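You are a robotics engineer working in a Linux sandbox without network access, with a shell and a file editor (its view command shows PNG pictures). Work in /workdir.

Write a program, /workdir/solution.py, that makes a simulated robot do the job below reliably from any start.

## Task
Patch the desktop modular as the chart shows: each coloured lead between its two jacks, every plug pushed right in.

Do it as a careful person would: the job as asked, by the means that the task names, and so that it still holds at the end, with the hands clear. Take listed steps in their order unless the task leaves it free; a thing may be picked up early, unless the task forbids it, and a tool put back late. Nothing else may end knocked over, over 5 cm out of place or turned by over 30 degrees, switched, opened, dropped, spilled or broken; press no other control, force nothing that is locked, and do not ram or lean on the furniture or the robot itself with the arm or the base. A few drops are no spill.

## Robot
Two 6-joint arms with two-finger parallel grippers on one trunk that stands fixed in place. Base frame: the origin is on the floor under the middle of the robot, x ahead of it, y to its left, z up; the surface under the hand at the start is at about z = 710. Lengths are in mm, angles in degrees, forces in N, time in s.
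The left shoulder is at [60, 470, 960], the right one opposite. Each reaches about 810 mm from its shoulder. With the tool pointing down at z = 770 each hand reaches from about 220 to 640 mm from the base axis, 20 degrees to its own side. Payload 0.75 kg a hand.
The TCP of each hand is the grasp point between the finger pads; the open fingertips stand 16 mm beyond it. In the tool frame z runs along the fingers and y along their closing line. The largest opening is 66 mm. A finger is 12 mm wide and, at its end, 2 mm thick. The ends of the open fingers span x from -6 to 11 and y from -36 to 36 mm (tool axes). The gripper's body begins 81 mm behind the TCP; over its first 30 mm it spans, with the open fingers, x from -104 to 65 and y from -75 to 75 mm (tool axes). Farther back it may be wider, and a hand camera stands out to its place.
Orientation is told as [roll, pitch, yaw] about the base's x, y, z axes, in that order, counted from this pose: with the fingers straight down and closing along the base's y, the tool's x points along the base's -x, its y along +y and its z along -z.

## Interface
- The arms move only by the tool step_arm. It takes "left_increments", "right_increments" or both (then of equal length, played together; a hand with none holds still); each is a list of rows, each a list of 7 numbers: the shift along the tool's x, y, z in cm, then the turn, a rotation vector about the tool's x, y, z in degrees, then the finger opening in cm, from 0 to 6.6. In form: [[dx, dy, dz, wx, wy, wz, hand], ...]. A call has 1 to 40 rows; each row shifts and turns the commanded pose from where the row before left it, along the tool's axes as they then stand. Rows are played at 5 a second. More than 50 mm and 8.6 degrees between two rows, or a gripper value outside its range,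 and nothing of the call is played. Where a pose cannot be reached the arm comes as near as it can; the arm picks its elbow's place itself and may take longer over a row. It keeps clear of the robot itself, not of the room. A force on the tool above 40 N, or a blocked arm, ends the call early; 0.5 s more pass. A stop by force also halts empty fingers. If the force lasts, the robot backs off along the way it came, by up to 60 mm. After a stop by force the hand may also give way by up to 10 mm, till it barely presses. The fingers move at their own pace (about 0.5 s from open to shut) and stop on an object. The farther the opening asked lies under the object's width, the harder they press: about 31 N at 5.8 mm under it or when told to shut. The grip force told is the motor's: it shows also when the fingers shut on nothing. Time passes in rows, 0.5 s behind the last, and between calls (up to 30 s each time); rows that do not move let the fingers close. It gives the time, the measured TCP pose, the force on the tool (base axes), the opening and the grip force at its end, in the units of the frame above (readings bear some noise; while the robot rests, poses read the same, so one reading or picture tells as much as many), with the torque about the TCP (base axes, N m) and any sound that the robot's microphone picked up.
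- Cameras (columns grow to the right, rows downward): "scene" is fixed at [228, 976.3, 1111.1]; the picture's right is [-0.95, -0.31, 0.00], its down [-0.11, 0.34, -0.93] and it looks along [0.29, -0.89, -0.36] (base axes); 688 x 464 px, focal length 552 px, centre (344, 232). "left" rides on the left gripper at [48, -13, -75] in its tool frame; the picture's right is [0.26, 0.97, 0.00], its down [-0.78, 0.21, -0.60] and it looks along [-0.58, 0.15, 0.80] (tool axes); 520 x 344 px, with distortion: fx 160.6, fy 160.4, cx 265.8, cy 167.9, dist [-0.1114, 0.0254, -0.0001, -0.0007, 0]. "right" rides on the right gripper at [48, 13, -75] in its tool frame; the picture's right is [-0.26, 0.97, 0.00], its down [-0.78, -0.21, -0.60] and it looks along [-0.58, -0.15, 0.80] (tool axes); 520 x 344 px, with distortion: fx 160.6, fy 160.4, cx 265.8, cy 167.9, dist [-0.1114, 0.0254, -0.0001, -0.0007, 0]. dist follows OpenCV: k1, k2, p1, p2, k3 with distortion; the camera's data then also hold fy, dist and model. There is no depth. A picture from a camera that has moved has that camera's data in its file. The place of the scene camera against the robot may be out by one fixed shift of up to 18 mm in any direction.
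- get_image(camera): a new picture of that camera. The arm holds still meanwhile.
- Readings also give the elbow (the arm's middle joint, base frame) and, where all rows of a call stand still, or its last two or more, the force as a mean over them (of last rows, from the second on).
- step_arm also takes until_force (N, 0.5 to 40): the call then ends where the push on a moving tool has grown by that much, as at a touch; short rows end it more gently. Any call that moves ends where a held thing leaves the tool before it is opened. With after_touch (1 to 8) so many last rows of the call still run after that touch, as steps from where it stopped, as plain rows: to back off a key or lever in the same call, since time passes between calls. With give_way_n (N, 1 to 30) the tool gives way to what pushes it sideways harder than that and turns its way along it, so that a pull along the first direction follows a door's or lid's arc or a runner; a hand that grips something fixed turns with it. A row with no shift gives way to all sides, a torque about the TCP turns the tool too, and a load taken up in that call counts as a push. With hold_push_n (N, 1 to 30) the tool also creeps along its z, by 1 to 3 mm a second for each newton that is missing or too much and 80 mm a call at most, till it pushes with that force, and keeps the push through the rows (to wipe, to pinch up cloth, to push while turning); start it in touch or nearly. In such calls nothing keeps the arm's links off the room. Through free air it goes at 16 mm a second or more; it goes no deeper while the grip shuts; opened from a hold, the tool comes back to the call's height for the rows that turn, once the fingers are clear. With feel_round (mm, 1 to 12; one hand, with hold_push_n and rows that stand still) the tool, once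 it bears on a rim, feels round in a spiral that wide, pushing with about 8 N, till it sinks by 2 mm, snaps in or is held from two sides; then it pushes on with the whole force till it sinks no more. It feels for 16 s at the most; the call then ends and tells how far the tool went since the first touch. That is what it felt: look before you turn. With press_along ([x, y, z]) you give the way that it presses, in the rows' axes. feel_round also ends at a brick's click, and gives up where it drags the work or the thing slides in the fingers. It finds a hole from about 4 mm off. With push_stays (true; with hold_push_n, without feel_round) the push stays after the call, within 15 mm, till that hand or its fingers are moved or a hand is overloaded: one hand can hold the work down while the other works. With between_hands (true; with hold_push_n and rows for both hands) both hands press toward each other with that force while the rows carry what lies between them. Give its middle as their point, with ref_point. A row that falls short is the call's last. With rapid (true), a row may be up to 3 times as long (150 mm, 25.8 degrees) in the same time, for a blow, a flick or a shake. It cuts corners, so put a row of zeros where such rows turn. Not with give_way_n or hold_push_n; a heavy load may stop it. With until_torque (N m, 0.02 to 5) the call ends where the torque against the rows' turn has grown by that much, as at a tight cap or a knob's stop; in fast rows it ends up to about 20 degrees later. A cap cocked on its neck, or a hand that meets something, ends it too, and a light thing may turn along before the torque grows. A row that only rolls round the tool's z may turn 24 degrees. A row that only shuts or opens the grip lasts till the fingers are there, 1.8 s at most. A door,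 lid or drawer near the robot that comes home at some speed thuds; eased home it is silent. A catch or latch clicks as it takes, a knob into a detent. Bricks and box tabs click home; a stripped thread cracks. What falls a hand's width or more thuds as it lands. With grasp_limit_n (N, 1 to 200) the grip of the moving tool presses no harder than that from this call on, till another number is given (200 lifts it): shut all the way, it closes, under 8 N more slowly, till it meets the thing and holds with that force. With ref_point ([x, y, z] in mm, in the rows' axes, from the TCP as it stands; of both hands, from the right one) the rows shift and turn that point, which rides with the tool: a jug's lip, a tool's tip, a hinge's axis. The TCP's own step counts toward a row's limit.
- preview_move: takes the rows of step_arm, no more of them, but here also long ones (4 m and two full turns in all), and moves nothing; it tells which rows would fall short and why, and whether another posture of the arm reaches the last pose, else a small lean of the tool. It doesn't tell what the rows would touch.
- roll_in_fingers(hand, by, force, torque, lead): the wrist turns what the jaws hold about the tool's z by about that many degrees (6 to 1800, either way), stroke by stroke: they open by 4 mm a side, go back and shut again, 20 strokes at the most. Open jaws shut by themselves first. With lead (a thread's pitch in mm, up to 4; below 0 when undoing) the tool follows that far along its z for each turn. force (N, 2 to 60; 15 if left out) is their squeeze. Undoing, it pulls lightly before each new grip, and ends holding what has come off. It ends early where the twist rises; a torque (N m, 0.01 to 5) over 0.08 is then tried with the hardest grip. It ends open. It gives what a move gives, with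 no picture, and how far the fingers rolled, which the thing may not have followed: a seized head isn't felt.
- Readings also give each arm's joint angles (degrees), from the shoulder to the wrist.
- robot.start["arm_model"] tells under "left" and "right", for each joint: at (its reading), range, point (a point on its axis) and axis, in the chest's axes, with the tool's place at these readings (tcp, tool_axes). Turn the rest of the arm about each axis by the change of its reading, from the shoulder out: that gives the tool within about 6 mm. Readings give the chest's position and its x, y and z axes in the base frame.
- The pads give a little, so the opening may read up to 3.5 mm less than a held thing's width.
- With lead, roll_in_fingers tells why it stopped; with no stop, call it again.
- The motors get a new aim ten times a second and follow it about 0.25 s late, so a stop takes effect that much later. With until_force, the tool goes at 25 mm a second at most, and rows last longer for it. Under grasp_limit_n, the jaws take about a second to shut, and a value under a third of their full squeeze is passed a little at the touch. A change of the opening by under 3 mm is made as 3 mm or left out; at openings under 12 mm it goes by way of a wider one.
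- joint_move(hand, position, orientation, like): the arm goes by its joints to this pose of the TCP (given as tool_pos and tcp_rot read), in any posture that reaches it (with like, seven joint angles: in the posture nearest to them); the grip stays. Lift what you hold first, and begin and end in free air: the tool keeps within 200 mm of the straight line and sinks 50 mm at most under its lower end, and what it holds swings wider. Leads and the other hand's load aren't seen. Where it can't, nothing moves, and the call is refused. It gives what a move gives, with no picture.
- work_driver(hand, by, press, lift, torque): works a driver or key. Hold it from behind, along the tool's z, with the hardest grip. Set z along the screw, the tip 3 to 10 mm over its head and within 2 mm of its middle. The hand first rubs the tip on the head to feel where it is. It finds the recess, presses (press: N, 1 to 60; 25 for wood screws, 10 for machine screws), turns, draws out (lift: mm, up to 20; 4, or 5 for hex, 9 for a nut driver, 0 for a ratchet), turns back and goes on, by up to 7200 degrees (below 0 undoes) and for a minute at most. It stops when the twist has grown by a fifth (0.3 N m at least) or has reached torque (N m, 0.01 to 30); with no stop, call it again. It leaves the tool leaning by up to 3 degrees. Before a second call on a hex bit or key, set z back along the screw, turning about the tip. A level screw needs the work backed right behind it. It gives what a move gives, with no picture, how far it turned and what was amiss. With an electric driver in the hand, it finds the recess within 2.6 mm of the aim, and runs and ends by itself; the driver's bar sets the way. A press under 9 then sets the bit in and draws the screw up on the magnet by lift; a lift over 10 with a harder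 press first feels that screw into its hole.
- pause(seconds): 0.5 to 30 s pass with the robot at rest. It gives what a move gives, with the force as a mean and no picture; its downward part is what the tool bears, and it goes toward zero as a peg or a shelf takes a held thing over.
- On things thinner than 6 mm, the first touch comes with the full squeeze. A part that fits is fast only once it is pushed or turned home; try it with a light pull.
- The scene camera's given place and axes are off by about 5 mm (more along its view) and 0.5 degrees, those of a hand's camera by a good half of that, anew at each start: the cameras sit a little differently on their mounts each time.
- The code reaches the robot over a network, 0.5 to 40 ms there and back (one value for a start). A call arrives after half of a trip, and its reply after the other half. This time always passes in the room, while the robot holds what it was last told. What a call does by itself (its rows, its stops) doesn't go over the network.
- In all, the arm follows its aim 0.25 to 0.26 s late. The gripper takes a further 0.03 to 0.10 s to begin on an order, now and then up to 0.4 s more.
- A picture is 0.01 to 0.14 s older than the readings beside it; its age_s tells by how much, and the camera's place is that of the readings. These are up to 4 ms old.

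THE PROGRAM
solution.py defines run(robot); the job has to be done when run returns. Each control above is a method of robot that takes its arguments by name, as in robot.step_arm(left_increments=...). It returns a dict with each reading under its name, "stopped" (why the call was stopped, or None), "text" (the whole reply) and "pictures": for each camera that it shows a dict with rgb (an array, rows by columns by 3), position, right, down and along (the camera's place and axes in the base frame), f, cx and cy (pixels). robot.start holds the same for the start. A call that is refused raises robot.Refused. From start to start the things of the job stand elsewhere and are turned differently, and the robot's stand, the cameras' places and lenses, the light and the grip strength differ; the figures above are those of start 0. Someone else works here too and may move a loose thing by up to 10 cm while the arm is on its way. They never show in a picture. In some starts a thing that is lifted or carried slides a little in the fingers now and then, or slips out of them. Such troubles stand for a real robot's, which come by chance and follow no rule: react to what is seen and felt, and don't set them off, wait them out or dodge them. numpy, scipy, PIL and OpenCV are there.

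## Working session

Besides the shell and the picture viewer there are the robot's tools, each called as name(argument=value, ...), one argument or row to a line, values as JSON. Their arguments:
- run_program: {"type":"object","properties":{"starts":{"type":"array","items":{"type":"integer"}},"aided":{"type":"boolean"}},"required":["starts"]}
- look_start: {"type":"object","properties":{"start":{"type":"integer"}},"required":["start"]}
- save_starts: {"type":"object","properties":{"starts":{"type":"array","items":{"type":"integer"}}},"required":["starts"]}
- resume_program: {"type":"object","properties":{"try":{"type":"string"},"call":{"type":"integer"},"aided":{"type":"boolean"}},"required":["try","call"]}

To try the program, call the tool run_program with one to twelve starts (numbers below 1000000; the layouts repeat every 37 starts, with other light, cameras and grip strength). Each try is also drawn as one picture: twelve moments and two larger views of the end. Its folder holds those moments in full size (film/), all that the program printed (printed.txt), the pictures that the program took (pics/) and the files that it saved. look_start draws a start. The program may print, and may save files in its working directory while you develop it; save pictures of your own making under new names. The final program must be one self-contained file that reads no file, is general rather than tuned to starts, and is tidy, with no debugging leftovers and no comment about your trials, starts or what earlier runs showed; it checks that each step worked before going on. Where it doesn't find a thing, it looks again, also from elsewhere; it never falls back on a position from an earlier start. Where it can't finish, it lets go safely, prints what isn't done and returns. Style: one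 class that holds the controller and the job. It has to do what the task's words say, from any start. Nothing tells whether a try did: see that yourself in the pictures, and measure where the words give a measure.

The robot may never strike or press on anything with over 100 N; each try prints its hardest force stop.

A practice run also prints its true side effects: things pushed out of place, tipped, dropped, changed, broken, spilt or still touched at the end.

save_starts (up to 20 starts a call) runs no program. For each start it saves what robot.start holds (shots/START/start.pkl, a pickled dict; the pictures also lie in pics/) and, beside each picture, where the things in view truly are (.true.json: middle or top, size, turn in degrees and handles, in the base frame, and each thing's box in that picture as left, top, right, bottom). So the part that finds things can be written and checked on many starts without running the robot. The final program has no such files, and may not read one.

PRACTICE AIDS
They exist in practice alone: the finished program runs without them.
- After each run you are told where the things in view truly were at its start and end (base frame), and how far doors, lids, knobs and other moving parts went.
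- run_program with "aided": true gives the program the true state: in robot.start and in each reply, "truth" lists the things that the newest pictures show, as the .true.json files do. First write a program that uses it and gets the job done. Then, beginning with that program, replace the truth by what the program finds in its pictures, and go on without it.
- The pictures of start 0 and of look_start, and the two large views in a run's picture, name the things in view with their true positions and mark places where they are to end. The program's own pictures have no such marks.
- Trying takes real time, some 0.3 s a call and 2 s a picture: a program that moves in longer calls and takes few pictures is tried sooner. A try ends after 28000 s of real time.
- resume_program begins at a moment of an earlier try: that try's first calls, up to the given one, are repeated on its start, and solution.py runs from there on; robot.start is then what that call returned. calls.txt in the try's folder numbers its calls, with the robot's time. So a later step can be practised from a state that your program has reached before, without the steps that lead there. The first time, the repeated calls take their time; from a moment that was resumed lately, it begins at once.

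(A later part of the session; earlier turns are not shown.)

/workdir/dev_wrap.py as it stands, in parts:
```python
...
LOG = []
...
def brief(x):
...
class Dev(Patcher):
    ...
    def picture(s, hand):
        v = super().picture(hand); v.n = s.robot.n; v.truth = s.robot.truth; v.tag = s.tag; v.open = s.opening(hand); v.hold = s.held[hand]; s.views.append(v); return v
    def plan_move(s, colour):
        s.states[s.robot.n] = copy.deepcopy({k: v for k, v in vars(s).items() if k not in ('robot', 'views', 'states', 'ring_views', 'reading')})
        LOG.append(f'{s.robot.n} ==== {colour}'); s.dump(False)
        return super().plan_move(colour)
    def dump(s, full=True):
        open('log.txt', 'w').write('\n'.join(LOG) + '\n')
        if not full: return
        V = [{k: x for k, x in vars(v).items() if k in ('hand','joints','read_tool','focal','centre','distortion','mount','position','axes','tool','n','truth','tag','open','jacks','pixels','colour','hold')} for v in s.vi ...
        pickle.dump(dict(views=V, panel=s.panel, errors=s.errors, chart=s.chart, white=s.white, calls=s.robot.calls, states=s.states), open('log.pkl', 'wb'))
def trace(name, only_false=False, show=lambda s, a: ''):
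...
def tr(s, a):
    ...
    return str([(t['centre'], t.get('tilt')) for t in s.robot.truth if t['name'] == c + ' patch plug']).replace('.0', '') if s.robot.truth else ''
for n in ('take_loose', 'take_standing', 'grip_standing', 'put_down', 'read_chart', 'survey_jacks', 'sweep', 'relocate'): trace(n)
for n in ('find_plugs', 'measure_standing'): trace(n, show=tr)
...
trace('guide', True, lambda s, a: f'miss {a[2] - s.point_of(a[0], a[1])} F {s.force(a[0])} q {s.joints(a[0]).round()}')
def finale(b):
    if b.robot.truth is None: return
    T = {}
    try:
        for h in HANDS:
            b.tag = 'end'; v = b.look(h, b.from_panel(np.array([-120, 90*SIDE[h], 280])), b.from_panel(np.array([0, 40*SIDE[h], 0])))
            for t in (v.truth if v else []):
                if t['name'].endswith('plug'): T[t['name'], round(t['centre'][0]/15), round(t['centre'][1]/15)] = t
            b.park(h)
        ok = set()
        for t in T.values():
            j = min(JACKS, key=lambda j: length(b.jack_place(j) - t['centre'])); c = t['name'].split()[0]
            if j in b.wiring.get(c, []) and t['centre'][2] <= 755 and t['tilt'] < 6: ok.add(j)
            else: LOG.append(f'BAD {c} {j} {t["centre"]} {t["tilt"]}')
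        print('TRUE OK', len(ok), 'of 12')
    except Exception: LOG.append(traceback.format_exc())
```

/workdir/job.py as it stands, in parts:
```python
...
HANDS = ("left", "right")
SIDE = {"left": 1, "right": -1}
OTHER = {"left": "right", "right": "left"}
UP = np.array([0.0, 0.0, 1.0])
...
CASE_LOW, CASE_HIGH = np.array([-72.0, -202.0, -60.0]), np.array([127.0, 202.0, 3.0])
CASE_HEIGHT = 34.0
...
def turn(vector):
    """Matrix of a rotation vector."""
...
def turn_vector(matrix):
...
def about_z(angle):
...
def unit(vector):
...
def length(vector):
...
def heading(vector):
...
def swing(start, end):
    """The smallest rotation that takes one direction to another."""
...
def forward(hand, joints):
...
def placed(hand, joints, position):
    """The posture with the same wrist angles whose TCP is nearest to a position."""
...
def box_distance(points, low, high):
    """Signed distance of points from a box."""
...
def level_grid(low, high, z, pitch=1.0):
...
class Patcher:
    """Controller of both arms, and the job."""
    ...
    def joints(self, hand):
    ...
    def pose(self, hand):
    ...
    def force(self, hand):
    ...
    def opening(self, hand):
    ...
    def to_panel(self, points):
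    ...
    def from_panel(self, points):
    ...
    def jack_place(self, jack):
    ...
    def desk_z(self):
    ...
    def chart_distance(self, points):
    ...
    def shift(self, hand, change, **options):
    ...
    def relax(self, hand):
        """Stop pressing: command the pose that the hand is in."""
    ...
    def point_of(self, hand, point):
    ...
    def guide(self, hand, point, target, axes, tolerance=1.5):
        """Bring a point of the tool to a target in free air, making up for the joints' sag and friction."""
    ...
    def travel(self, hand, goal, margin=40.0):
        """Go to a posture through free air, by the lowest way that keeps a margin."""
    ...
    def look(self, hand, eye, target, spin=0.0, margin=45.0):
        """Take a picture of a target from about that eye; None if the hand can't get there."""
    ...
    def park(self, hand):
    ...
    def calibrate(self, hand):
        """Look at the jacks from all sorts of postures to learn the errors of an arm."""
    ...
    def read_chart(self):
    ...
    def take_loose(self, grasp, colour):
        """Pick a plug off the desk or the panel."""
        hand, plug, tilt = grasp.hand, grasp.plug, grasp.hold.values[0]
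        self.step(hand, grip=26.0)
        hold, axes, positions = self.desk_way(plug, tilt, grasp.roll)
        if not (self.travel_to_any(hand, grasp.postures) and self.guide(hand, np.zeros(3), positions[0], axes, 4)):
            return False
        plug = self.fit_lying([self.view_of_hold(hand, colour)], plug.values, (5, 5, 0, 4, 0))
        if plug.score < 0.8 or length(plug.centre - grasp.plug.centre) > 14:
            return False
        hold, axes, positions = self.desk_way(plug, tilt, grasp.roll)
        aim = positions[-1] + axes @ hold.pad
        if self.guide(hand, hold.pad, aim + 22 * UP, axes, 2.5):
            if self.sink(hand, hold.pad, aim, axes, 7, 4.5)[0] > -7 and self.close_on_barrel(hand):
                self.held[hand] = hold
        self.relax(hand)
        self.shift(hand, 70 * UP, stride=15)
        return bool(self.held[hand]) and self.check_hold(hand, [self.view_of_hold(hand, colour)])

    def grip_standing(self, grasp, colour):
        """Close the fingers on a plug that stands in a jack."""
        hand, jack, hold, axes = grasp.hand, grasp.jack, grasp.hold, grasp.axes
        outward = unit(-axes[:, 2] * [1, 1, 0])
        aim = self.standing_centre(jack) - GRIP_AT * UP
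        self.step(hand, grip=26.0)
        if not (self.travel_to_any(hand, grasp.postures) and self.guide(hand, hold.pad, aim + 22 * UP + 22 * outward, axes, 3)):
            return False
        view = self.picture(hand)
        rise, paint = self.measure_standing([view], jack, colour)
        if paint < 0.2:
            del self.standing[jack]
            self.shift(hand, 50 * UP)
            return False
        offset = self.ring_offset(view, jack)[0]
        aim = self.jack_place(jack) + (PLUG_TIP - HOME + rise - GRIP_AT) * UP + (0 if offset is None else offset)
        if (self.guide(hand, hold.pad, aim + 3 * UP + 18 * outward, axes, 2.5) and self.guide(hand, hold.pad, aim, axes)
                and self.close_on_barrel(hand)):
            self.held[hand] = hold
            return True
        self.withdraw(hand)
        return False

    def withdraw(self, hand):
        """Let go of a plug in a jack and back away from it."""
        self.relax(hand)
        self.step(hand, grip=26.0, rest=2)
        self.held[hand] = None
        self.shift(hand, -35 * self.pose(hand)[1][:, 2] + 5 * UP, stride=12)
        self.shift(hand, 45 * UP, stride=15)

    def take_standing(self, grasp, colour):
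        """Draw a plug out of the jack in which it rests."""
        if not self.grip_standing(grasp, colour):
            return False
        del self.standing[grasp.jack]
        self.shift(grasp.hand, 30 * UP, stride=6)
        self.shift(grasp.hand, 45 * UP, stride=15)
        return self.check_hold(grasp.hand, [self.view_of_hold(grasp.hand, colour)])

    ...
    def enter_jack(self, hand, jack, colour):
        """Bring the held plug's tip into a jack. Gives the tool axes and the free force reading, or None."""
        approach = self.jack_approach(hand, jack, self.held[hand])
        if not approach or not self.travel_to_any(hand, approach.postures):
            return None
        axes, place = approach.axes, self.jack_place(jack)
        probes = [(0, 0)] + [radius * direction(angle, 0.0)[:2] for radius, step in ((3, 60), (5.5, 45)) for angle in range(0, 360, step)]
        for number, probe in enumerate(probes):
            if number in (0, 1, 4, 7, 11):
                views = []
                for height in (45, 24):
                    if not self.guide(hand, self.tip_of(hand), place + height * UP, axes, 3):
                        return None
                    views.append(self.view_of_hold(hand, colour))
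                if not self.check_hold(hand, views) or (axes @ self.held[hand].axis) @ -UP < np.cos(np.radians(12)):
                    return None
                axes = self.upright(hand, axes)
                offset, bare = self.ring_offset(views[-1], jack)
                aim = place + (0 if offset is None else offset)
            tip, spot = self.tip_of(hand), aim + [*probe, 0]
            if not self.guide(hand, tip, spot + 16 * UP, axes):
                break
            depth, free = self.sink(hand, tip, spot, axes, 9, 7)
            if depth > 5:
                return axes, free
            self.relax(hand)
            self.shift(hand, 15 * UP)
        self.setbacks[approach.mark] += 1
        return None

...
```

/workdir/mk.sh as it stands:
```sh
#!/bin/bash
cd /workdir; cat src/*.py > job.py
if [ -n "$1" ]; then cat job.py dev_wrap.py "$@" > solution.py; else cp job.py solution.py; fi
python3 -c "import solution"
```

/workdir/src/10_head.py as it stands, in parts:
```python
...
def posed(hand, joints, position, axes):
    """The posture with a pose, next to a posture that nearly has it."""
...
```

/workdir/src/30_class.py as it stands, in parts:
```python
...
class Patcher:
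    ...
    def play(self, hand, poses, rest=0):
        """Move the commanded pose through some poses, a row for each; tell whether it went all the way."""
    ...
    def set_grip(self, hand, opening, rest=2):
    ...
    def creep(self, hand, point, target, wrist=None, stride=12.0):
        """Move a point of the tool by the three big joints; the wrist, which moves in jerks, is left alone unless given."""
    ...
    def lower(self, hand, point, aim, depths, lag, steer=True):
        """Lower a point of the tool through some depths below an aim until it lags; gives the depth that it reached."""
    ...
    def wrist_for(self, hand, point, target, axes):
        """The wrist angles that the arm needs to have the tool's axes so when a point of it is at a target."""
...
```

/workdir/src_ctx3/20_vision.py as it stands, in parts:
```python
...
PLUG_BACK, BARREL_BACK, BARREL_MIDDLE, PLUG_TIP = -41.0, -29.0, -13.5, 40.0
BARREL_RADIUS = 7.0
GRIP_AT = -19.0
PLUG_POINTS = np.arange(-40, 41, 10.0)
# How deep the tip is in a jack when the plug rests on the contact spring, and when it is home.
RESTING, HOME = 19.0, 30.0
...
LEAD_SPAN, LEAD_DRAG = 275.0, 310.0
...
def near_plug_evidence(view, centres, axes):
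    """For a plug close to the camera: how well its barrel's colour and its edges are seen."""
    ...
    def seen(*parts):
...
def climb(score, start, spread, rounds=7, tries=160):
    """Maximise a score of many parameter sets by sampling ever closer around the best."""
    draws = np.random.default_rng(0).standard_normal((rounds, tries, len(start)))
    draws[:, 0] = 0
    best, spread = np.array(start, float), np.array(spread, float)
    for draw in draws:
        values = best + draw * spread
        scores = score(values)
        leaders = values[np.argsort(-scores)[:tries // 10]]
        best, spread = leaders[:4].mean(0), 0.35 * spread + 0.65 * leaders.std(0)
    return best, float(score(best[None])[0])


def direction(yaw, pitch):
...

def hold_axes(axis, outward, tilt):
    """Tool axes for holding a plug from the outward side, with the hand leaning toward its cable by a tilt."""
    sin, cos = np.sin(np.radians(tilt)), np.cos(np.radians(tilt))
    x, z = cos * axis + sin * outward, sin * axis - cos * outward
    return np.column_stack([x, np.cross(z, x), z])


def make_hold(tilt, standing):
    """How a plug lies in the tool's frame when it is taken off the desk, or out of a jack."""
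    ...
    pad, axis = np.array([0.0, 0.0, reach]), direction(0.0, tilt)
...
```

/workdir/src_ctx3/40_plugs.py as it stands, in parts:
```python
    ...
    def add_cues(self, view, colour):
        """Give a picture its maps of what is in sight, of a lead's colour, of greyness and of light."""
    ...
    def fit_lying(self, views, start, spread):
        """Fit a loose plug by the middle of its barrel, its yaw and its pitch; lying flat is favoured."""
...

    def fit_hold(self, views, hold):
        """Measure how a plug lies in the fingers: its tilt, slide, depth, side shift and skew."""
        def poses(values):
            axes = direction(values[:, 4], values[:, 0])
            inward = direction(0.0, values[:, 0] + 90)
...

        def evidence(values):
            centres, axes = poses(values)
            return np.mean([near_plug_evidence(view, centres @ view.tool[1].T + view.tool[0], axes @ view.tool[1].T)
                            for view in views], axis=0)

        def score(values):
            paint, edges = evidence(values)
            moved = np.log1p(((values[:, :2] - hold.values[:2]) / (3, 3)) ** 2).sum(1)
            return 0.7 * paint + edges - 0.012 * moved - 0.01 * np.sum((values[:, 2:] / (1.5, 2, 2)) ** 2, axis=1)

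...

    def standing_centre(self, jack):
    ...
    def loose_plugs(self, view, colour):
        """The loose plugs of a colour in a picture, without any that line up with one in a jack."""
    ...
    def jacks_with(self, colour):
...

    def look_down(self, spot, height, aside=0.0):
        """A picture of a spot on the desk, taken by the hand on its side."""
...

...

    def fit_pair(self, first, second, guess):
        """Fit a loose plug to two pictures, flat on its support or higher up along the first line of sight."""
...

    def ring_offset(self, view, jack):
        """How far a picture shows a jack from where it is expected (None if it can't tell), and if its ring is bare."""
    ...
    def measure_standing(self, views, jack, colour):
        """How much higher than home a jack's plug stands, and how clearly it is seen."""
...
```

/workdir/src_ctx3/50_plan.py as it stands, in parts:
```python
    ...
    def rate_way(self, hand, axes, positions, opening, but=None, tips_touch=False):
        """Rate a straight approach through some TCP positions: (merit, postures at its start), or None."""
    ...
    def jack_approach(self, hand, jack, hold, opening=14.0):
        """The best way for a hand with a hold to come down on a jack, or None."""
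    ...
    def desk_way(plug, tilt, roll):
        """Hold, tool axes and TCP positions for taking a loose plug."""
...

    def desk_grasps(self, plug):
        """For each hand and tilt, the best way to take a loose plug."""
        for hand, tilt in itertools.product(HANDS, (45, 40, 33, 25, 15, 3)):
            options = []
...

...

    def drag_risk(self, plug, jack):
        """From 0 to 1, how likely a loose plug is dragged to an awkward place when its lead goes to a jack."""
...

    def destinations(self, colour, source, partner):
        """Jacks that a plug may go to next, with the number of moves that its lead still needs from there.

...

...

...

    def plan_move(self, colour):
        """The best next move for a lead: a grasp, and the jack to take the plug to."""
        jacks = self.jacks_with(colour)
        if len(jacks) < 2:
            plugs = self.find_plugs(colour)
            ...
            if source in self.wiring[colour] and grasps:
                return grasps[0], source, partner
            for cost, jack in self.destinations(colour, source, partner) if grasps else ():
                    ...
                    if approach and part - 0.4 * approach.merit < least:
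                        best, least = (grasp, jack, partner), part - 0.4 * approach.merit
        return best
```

```bash
cd /workdir && cat > src/60_job.py <<'E'

    # ---- Handling plugs

    def travel_to_any(self, hand, postures):
        self.park(OTHER[hand])
        now = self.joints(hand)
        return any(self.travel(hand, posture) for posture in sorted(postures, key=lambda q: np.abs(q - now).sum()))

    def has_barrel(self, hand):
        return 10.5 < self.opening(hand) < 15

    def close_on(self, hand, centre, axis):
        """Shut the fingers on a plug and note how it lies in them; if it isn't a barrel that they hold, open them again."""
        self.set_grip(hand, 0.0, rest=4)
        if self.has_barrel(hand):
            tcp, axes = self.pose(hand)
            self.held[hand] = hold_at((centre - tcp) @ axes, axis @ axes)
        else:
            self.set_grip(hand, PLUG_OPENING, rest=3)
        return bool(self.held[hand])

    def view_in_colour(self, hand, colour):
        view = self.picture(hand)
        self.add_cues(view, colour)
        return view

    def check_hold(self, hand, colour):
        """Measure how the plug lies in the fingers, and tell whether it is there at all."""
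        self.held[hand] = self.fit_hold(self.view_in_colour(hand, colour), self.held[hand])
        return self.has_barrel(hand) and self.held[hand].paint > 0.2

    def take_loose(self, grasp, colour):
        """Pick a plug off the desk or the panel."""
        hand, plug, tilt = grasp.hand, grasp.plug, grasp.hold.values[0]
        self.grip[hand] = PLUG_OPENING
        if not self.travel_to_any(hand, grasp.postures):
            return False
        plug = self.fit_lying([self.view_in_colour(hand, colour)], plug.values, (5, 5, 0, 4, 0))
        if plug.score < 0.8 or length(plug.centre - grasp.plug.centre) > 14:
            return False
        hold, axes, positions = self.desk_way(plug, tilt, grasp.roll)
        aim = positions[-1] + axes @ hold.pad
        if self.guide(hand, hold.pad, aim + 18 * UP, self.wrist_for(hand, hold.pad, aim, axes), 2.0):
            if self.lower(hand, hold.pad, aim, (-7, -1.5, 1.5, 4), 1.8) > -6:
                self.close_on(hand, plug.centre, plug.axis)
        self.shift(hand, 60 * UP, stride=12, rest=2)
        return bool(self.held[hand]) and self.check_hold(hand, colour)

    def grip_standing(self, grasp, colour):
        """Close the fingers on a plug that stands in a jack."""
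        hand, jack, hold, axes = grasp.hand, grasp.jack, grasp.hold, grasp.axes
        outward = unit(-axes[:, 2] * [1, 1, 0])
        aim = self.standing_centre(jack) - GRIP_AT * UP
        self.grip[hand] = PLUG_OPENING
        if not (self.travel_to_any(hand, grasp.postures)
                and self.guide(hand, hold.pad, aim + 22 * UP + 22 * outward, self.wrist_for(hand, hold.pad, aim, axes), 3)):
            return False
        view = self.picture(hand)
        rise, paint = self.measure_standing([view], jack, colour)
        offset = self.ring_offset(view, jack)[0]
        centre = self.jack_place(jack) + (PLUG_TIP - HOME + rise) * UP + (0 if offset is None else offset)
        aim = centre - GRIP_AT * UP
        if paint > 0.2 and self.guide(hand, hold.pad, aim + 3 * UP + 18 * outward, tolerance=2.5):
            if not self.guide(hand, hold.pad, aim):
                self.withdraw(hand)
                return False
            if self.close_on(hand, centre, -UP):
                return True
        self.last_seen[colour] = [self.jack_place(jack)]
        del self.standing[jack]
        self.withdraw(hand)
        return False

    def withdraw(self, hand):
        """Let go of a plug in a jack and back away from it."""
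        self.relax(hand)
        self.set_grip(hand, PLUG_OPENING)
        self.held[hand] = None
        self.shift(hand, -35 * self.pose(hand)[1][:, 2] + 5 * UP, 45 * UP, stride=12)

    def take_standing(self, grasp, colour):
        """Draw a plug out of the jack in which it rests."""
        if not self.grip_standing(grasp, colour):
            return False
        del self.standing[grasp.jack]
        self.relax(grasp.hand)
        self.shift(grasp.hand, 24 * UP, stride=5)
        self.shift(grasp.hand, 45 * UP)
        return self.has_barrel(grasp.hand)

    def tip_of(self, hand):
        return self.held[hand].centre + PLUG_TIP * self.held[hand].axis

    def enter_jack(self, hand, jack, colour):
        """Bring the held plug's tip into a jack. Gives the tool axes and the free force reading, or None."""
        approach = self.jack_approach(hand, jack, self.held[hand])
        if not (approach and self.travel_to_any(hand, approach.postures) and self.has_barrel(hand)):
            return None
        tip, place = self.tip_of(hand), self.jack_place(jack)
        if self.guide(hand, tip, place + 22 * UP, self.wrist_for(hand, tip, place - 6 * UP, approach.axes), 2.5):
            free = self.force(hand)
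            offset = self.ring_offset(self.view_in_colour(hand, colour), jack)[0]
            if self.find_hole(hand, place + (0 if offset is None else offset)):
                return approach.axes, free
        self.setbacks[approach.mark] += 1
        self.shift(hand, 55 * UP)
        return None

    def find_hole(self, hand, aim):
        """Touch the panel near an aim, each time where the hole is then most likely, until the held plug goes in."""
        tip = self.tip_of(hand)
        offsets = level_grid((-10, -6), (10.1, 6.1), 0, 0.5).reshape(-1, 3)
        odds = sum(share * np.exp(-0.5 * length(offsets[:, :2] / spread) ** 2) / np.prod(spread)
                   for share, spread in ((0.75, (1.7, 1.1)), (0.25, (5.0, 2.5))))
        spots = aim + offsets @ about_z(heading(self.pose(hand)[1][:, 2])).T

        def catch(distance):
            return 0.9 * np.exp(-(distance / 1.8) ** 4)

        catches = catch(length(spots[:, None] - spots))
        for _ in range(14):
            spot = spots[np.argmax(catches @ odds)]
            if not (self.has_barrel(hand) and self.guide(hand, tip, spot + 5 * UP, tolerance=1.0)):
                break
            if (self.lower(hand, tip, spot, (1, 4, 7), 2.3) > 4
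                    and self.lower(hand, tip, spot, (9, 12, 15, 17), 6.0) > 11):
                return True
            touch = self.point_of(hand, tip)
            odds = odds * (1 - catch(length((spots - touch)[:, :2])))
            self.creep(hand, tip, np.array([*touch[:2], max(aim[2], touch[2]) + 5]), stride=5)
        return False

    def push_home(self, hand, jack, axes, free):
        """Push the held plug down its jack until it snaps home, yielding to forces from the side."""
        self.sounds = []
        tip, start = self.tip_of(hand), self.point_of(hand, self.tip_of(hand))
        for _ in range(26):
            load = self.force(hand) - free
            gone = self.point_of(hand, tip) - [*start[:2], self.panel[2]]
            if load[2] > 32 or gone[2] < -HOME - 9 or length(gone[:2]) > 14:
                break
            (position, commanded), now = self.command[hand], self.pose(hand)[1]
            twist = turn(0.3 * turn_vector(axes @ now.T))
            position = position + [*(0.15 * load[:2]), -2.5] + now @ tip - twist @ now @ tip
            if not self.play(hand, [(position, twist @ commanded)], rest=1):
                break
            if any("snap" in sound for sound in self.sounds):
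                self.play(hand, [(position - 3 * UP, twist @ commanded)], rest=1)
                break
        return any("snap" in sound for sound in self.sounds)

    def lay_down(self, hand, colour):
        """Lay the held plug on the desk where it is easy to take again, and open the fingers."""
        hold = self.held[hand]
        for place in itertools.islice(self.resting_places(hand, colour), 4) if self.opening(hand) > 3 else ():
            if self.travel_to_any(hand, place.postures):
                wrist = self.wrist_for(hand, hold.centre, place.centre, place.axes)
                self.guide(hand, hold.centre, place.centre + 22 * UP, wrist, 3)
                self.lower(hand, hold.centre, place.centre, range(-16, 5, 4), 2.5)
                break
        self.last_seen[colour] = [self.point_of(hand, hold.centre)]
        self.set_grip(hand, PLUG_OPENING, rest=3)
        self.held[hand] = None
        self.shift(hand, 60 * UP)

    def move_plug(self, grasp, jack, colour):
        """Take a plug to a jack: home if it belongs there, else only so far that it stands. Without a jack, lay it better."""
        hand, entered = grasp.hand, None
        if jack and grasp.jack == jack:
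            entered = self.grip_standing(grasp, colour) and (grasp.axes, self.force(hand))
        elif (self.take_standing if grasp.jack else self.take_loose)(grasp, colour) and jack:
            entered = self.enter_jack(hand, jack, colour)
            self.setbacks[jack] += not entered
        if entered:
            self.standing[jack] = colour
            if jack in self.wiring[colour] and self.push_home(hand, jack, *entered):
                self.seated.add(jack)
            self.withdraw(hand)
            self.last_seen[colour] = [self.dragged(place, jack) for place in self.last_seen[colour]
                                      if not grasp.plug or length(place - grasp.plug.centre) > 1]
        else:
            self.setbacks[grasp.mark] += 1
            if self.held[hand]:
                self.lay_down(hand, colour)

    # ---- The job

    def is_patched(self, colour):
        return self.seated.issuperset(self.wiring[colour])

    def patch_lead(self, colour):
        for _ in range(9):
            move = None if self.is_patched(colour) else self.plan_move(colour)
            if move is None:
                break
            self.move_plug(*move, colour)

    def lead_order(self):
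        """The leads that are not patched yet, those next to the modular first."""
        def remoteness(colour):
            return min((abs(self.to_panel(place)[1]) for place in self.last_seen.get(colour, [])), default=np.inf)

        return sorted((colour for colour in self.wiring if not self.is_patched(colour)), key=remoteness)

    def patch(self):
        for hand in HANDS:
            self.calibrate(hand)
        self.wiring = self.read_chart()
        self.survey()
        for _ in range(2):
            for colour in self.lead_order():
                self.patch_lead(colour)
        for hand in HANDS:
            self.park(hand)


def run(robot):
    Patcher(robot).patch()
E
python3 - <<'E'
p='src/20_vision.py'; s=open(p).read()
s=s.replace("GRIP_AT = -19.0\n","GRIP_AT = -19.0\nPLUG_OPENING = 26.0\n")
a=s.index('def make_hold')
s=s[:a].rstrip()+'''


def hold_at(centre, axis):
    """How a plug with about this centre and axis in the tool's frame lies between the fingers."""
    tilt = np.degrees(np.arctan2(axis[2], axis[0]))
    centre, axis = centre * [1, 0, 1], direction(0.0, tilt)
    return SimpleNamespace(pad=centre + GRIP_AT * axis, axis=axis, centre=centre, values=np.array([tilt, 0.0, 0, 0, 0]))


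def make_hold(tilt, standing):
    """How a plug is to lie in the tool's frame when it is taken off the desk, or out of a jack."""
    reach = 8.0 if standing else 16 - (6.5 - 6 * np.sin(np.radians(abs(tilt)))) / np.cos(np.radians(tilt))
    axis = direction(0.0, tilt)
    return hold_at(reach * UP - GRIP_AT * axis, axis)

'''
s=s.replace("\n\n\n\ndef hold_axes","\n\n\ndef hold_axes")
open(p,'w').write(s)

p='src/40_plugs.py'; s=open(p).read()
s=s.replace("\n\n\n    def fit_hold(self, views, hold):","\n\n    def fit_hold(self, view, hold):")
s=s.replace('''            return np.mean([near_plug_evidence(view, centres @ view.tool[1].T + view.tool[0], axes @ view.tool[1].T)
                            for view in views], axis=0)
''','''            return np.array(near_plug_evidence(view, centres @ view.tool[1].T + view.tool[0], axes @ view.tool[1].T))
''')
s=s.replace("/ (3, 3)) ** 2).sum(1)\n            return 0.7 * paint + edges - 0.012 * moved - 0.01 * np.sum((values[:, 2:] / (1.5, 2, 2)) ** 2, axis=1)","/ (1.5, 3)) ** 2).sum(1)\n            return 0.7 * paint + edges - 0.02 * moved - 0.01 * np.sum((values[:, 2:] / (1, 2, 2)) ** 2, axis=1)")
a=s.index('    def look_down'); b=s.index('    def fit_pair')
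s=s[:a]+'''    def look_down(self, spot, height, aside=0.0, spin=0.0):
        """A picture of a spot on the desk, taken by the hand on its side."""
        hand = "left" if spot[1] > 0 else "right"
        target = np.array([spot[0], spot[1], self.desk_z()])
        return self.look(hand, target + [-30, aside * SIDE[hand], height], target, spin * SIDE[hand], margin=35)

    def note_leads(self, view):
        """Remember where a picture shows the leads that have not been seen yet."""
        for colour in self.wiring:
            if colour not in self.last_seen:
                plugs = self.loose_plugs(view, colour)[:2]
                self.last_seen.update({colour: [plug.centre for plug in plugs]} if plugs else {})

    def survey(self):
        """Look over the desk on both sides of the modular until every lead has been seen."""
        for x, y in ((520, 330), (640, 430), (430, 430)):
            for side in (-1, 1):
                view = len(self.last_seen) < len(self.wiring) and self.look_down((x, self.panel[1] + y * side), 280)
                if view:
                    self.note_leads(view)

    def search(self, colour):
        """Yield the loose plugs of a colour that each of ever more pictures shows, likely places first."""
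        hints = self.last_seen.get(colour, [])
        anchors = hints + [self.jack_place(jack) for jack in self.jacks_with(colour)]
        spots = [(x, self.panel[1] + y * side, spin) for side in (1, -1) for x, y, spin in
                 ((620, 290, 0), (600, 480, 0), (480, 300, 0), (460, 480, 0), (560, 100, 0), (400, 100, 0),
                  (340, 320, -90), (720, 380, 0), (310, 100, -90))]
        spots.sort(key=lambda spot: min((length(anchor[:2] - spot[:2]) for anchor in anchors), default=0))
        for x, y, spin in [(*hint[:2], 0) for hint in hints[:1]] + spots:
            view = self.look_down((x, y), 260, spin=spin)
            plugs = view and self.loose_plugs(view, colour)
            if plugs:
                yield view, plugs

    def find_plugs(self, colour):
        """The loose plugs of a lead, each seen from two sides."""
        wanted = 2 - len(self.jacks_with(colour))
        for first, guesses in self.search(colour):
            for aside in (90, -90):
                second = self.look_down(guesses[0].centre, 200, aside)
                if second is None:
                    continue
                self.add_cues(second, colour)
                plugs = [self.fit_pair(first, second, guess) for guess in guesses[:wanted + 1]]
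                plugs = sorted((plug for plug in plugs if plug), key=lambda plug: -plug.score)[:wanted]
                if plugs:
                    self.last_seen[colour] = [plug.centre for plug in plugs]
                    return plugs
        return []

'''+s[b:]
open(p,'w').write(s)

p='src/50_plan.py'; s=open(p).read()
s=s.replace('''    def desk_grasps(self, plug):
        """For each hand and tilt, the best way to take a loose plug."""
        for hand, tilt in itertools.product(HANDS, (45, 40, 33, 25, 15, 3)):''','''    def desk_grasps(self, plug, tilts=(45, 40, 33, 25, 15)):
        """For each hand and tilt, the best way to take a loose plug."""
        for hand, tilt in itertools.product(HANDS, tilts):''').replace("26.0","PLUG_OPENING")
a=s.index('    def drag_risk'); b=s.index('    def destinations')
s=s[:a]+'''    def dragged(self, place, jack):
        """Where a loose plug ends up when the other end of its lead is taken to a jack."""
        offset = (place - self.jack_place(jack)) * [1, 1, 0]
        return place - unit(offset) * max(length(offset) - LEAD_DRAG, 0)

    def drag_risk(self, plug, jack):
        """From 0 to 1, how likely a loose plug is dragged to an awkward place when its lead goes to a jack."""
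        if length((plug.centre - self.jack_place(jack))[:2]) < LEAD_DRAG - 30:
            return 0.0
        place = self.dragged(plug.centre, jack)
        beside_case = box_distance(self.to_panel(place)[:2], CASE_LOW[:2], CASE_HIGH[:2])
        return float(np.clip((130 - min(beside_case, self.chart_distance(place))) / 80, 0, 1))

    def resting_places(self, hand, colour):
        """Yield places beside the modular where the held plug can be laid and easily taken again, the best first."""
        hold, now = self.held[hand], self.pose(hand)[0]
        others = [place for other, places in self.last_seen.items() if other != colour for place in places]
        options = []
        for x, y, yaw in itertools.product(range(-20, 181, 40), (-340, -300, -265, 265, 300, 340), range(-60, 61, 20)):
            centre, axis = self.from_panel(np.array([x, y, BARREL_RADIUS - CASE_HEIGHT])), direction(yaw, 0.0)
            tether = max((length(centre + PLUG_BACK * axis - self.jack_place(jack)) for jack in self.jacks_with(colour)), default=0)
            crowd = sum(max(1 - length(centre - place) / 90, 0) for place in others)
            if tether < LEAD_DRAG - 30 and centre[0] > 400 and self.chart_distance(centre + PLUG_TIP * axis) > 35:
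                options.append((3 * crowd + length(centre - now) / 300 + abs(yaw) / 100 - abs(y) / 150
                                + self.setbacks["laid", x, y], len(options), centre, axis, ("laid", x, y)))
        for _, _, centre, axis, mark in sorted(options):
            axes = hold_axes(axis, UP, hold.values[0])
            axes = swing(axes @ hold.axis, axis) @ axes
            tcp = centre - axes @ hold.centre
            rating = self.rate_way(hand, axes, [tcp + rise * UP for rise in (60, 22, 0)], PLUG_OPENING, tips_touch=True)
            if rating and any(self.desk_grasps(SimpleNamespace(centre=centre, axis=axis, colour=colour), (40,))):
                self.setbacks[mark] += 1
                yield SimpleNamespace(centre=centre, axes=axes, postures=rating[1])

'''+s[b:]
s=s.replace('''        """The best next move for a lead: a grasp, and the jack to take the plug to."""
        jacks = self.jacks_with(colour)
        if len(jacks) < 2:''','''        """The best next move for a lead: a grasp, and the jack to take the plug to (None to lay it better first)."""
        jacks, plugs = self.jacks_with(colour), []
        if len(jacks) < 2:''')
s=s.replace("return grasps[0], source, partner","return grasps[0], source").replace("best, least = (grasp, jack, partner), part","best, least = (grasp, jack), part")
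s=s.replace('''        return best
''','''        return best
''')
a=s.rindex("        return best")
s=s[:a]+'''        if best:
            return best
        grasps = [grasp for plug in plugs for grasp in self.desk_grasps(plug, (33, 18, 3, -15, -30))]
        return (max(grasps, key=lambda grasp: grasp.merit), None) if grasps else None
'''
open(p,'w').write(s)

p='dev_wrap.py'; s=open(p).read()
a=s.index("for n in ('take_loose'"); b=s.index('def finale')
s=s[:a]+'''for n in ('take_loose', 'take_standing', 'grip_standing', 'read_chart', 'sweep', 'relocate', 'lead_order', 'inspect'): trace(n)
trace('lay_down', show=lambda s, a: brief(s.last_seen[a[1]]))
trace('survey', show=lambda s, a: {k: [p[:2].round().tolist() for p in v] for k, v in s.last_seen.items()})
for n in ('find_plugs', 'measure_standing'): trace(n, show=tr)
trace('plan_move'); trace('enter_jack', show=lambda s, a: f'{a[1]} q {s.joints(a[0]).round()}')
trace('calibrate', show=lambda s, a: f'{s.panel} {s.errors[a[0]]} {len(s.ring_views)}')
trace('close_on', show=lambda s, a: f'{s.opening(a[0])} ' + (f'tilt {s.held[a[0]].values[0]:.1f} pad {s.held[a[0]].pad}' if s.held[a[0]] else ''))
trace('check_hold', show=lambda s, a: f'{brief(s.held[a[0]])} open {s.opening(a[0])} {tr(s, a)}')
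def local(s, h, d): return d @ about_z(heading(s.pose(h)[1][:, 2]))
trace('lower', show=lambda s, a: f'at {local(s, a[0], s.point_of(a[0], a[1]) - getattr(s, "aim", a[2]) if s.held[a[0]] else s.point_of(a[0], a[1]) - a[2])} F {s.force(a[0])}')
_fh = Dev.find_hole
def fh(s, hand, aim):
    s.aim = aim; v = s.views[-1]; LOG.append(f'{s.robot.n}  hover {brief(s.fit_hold(v, s.held[hand])) if hasattr(v, "cues") else ""} {tr(s, 0)}')
    r = _fh(s, hand, aim); del s.aim; return r
Dev.find_hole = fh
trace('ring_offset', show=lambda s, a: f'{len(a[0].jacks)}')
trace('push_home', show=lambda s, a: f'tip {s.point_of(a[0], s.tip_of(a[0])) - s.jack_place(a[1])} load {s.force(a[0]) - a[3]}')
trace('travel', True, lambda s, a: f'{a[0]} {s.joints(a[0]).round()} to {a[1].round()}')
trace('swing_to', show=lambda s, a: f'{a[0]} to {a[1].round()}')
trace('guide', True, lambda s, a: f'miss {a[2] - s.point_of(a[0], a[1])} F {s.force(a[0])} q {s.joints(a[0]).round()}')
'''+s[b:]
s=s.replace("('robot', 'views', 'states', 'ring_views', 'reading')","('robot', 'views', 'states', 'ring_views', 'reading', 'read_joints')")
s=s.replace("v.hold = s.held[hand];","v.hold = s.held[hand]; v.standing = dict(s.standing); v.seated = set(s.seated);").replace("'colour','hold')","'colour','hold','standing','seated')")
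s=s.replace('''            b.tag = 'end'; v = b.look(h, b.from_panel(np.array([-120, 90*SIDE[h], 280])), b.from_panel(np.array([0, 40*SIDE[h], 0])))
            for t in (v.truth if v else []):
                if t['name'].endswith('plug'): T[t['name'], round(t['centre'][0]/15), round(t['centre'][1]/15)] = t
''','''            for eye, y in (((-120, 90, 280), 40), ((-170, 130, 190), 90), ((-170, 20, 190), 30), ((-10, 100, 230), 90), ((-60, 280, 190), 100)):
                b.tag = 'end'; v = b.look(h, b.from_panel(np.array(eye) * [1, SIDE[h], 1]), b.from_panel(np.array([0, y*SIDE[h], 0])))
                for t in (v.truth if v else []):
                    if t['name'].endswith('plug'): T[t['name'], round(t['centre'][0]/15), round(t['centre'][1]/15)] = t
''').replace("print('TRUE OK', len(ok), 'of 12')","print('TRUE OK', len(ok), 'of 12'); LOG.append(f'TRUE OK {len(ok)} believed {len(b.seated)}')")
open(p,'w').write(s)
E
cat dev_all.py; ./mk.sh dev_all.py && python3 - <<'E'
from job import *
import time
q=np.array([40,20,110,30,-40,50.]); t=time.time()
for i in range(50): r=posed('left',q+0.05,*forward('left',q))
print(r-q,(time.time()-t)/50)
print(placed('left',q,forward('left',q)[0]+[3,2,1],(0,0,0),0.05))
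E
```

```text
def run(robot):
    b = Dev(robot); t0 = time.time()
    try: b.patch()
    except Exception: LOG.append(traceback.format_exc()); print(traceback.format_exc()[-300:])
    print('seated', len(b.seated), 'moves', len(b.states), 'setbacks', sum(b.setbacks.values()), 'real', round(time.time() - t0)); finale(b); b.dump()
[ 9.93673347e-05 -6.21264910e-05 -1.07928599e-04  6.91577598e-04
  2.55485877e-04 -3.51925382e-04] 0.0020470523834228514
[ 39.65711844  20.15473101 109.64966757  30.         -40.
  50.        ]
```

```bash
cd /workdir && ls && wc -l src/*.py && cat mk.sh
```

```text
base.py
cal_006_start10.pkl
cal_006_start47.pkl
cam.py
common.py
dev10.py
dev_all.py
dev_h1.py
dev_many.py
dev_state.py
dev_survey.py
dev_wrap.py
dev_x.py
dl.py
exp1.py
exp2.py
exp3.py
exp4.py
exp5.py
exp6.py
job.py
kin.py
kin_.py
mk.sh
mkres.py
montage.py
pics
rings.py
runs
shots
solution.py
src
src_ctx3
start0
t_cal.py
t_cal2.py
t_cal3.py
t_chart.py
t_col.py
t_cross.py
t_cue.py
t_det.py
t_dim.py
t_fric.py
t_fric2.py
t_fric3.py
t_h2.py
t_hold.py
t_many.py
t_model.py
t_or.py
t_plan.py
t_pnp.py
t_recal.py
t_reg.py
t_reg2.py
t_rep.py
t_stiff.py
t_worst.py
v
v.png
  295 src/10_head.py
  160 src/20_vision.py
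  440 src/30_class.py
  189 src/40_plugs.py
  164 src/50_plan.py
  218 src/60_job.py
 1466 total
#!/bin/bash
cd /workdir; cat src/*.py > job.py
if [ -n "$1" ]; then cat job.py dev_wrap.py "$@" > solution.py; else cp job.py solution.py; fi
python3 -c "import solution"
```

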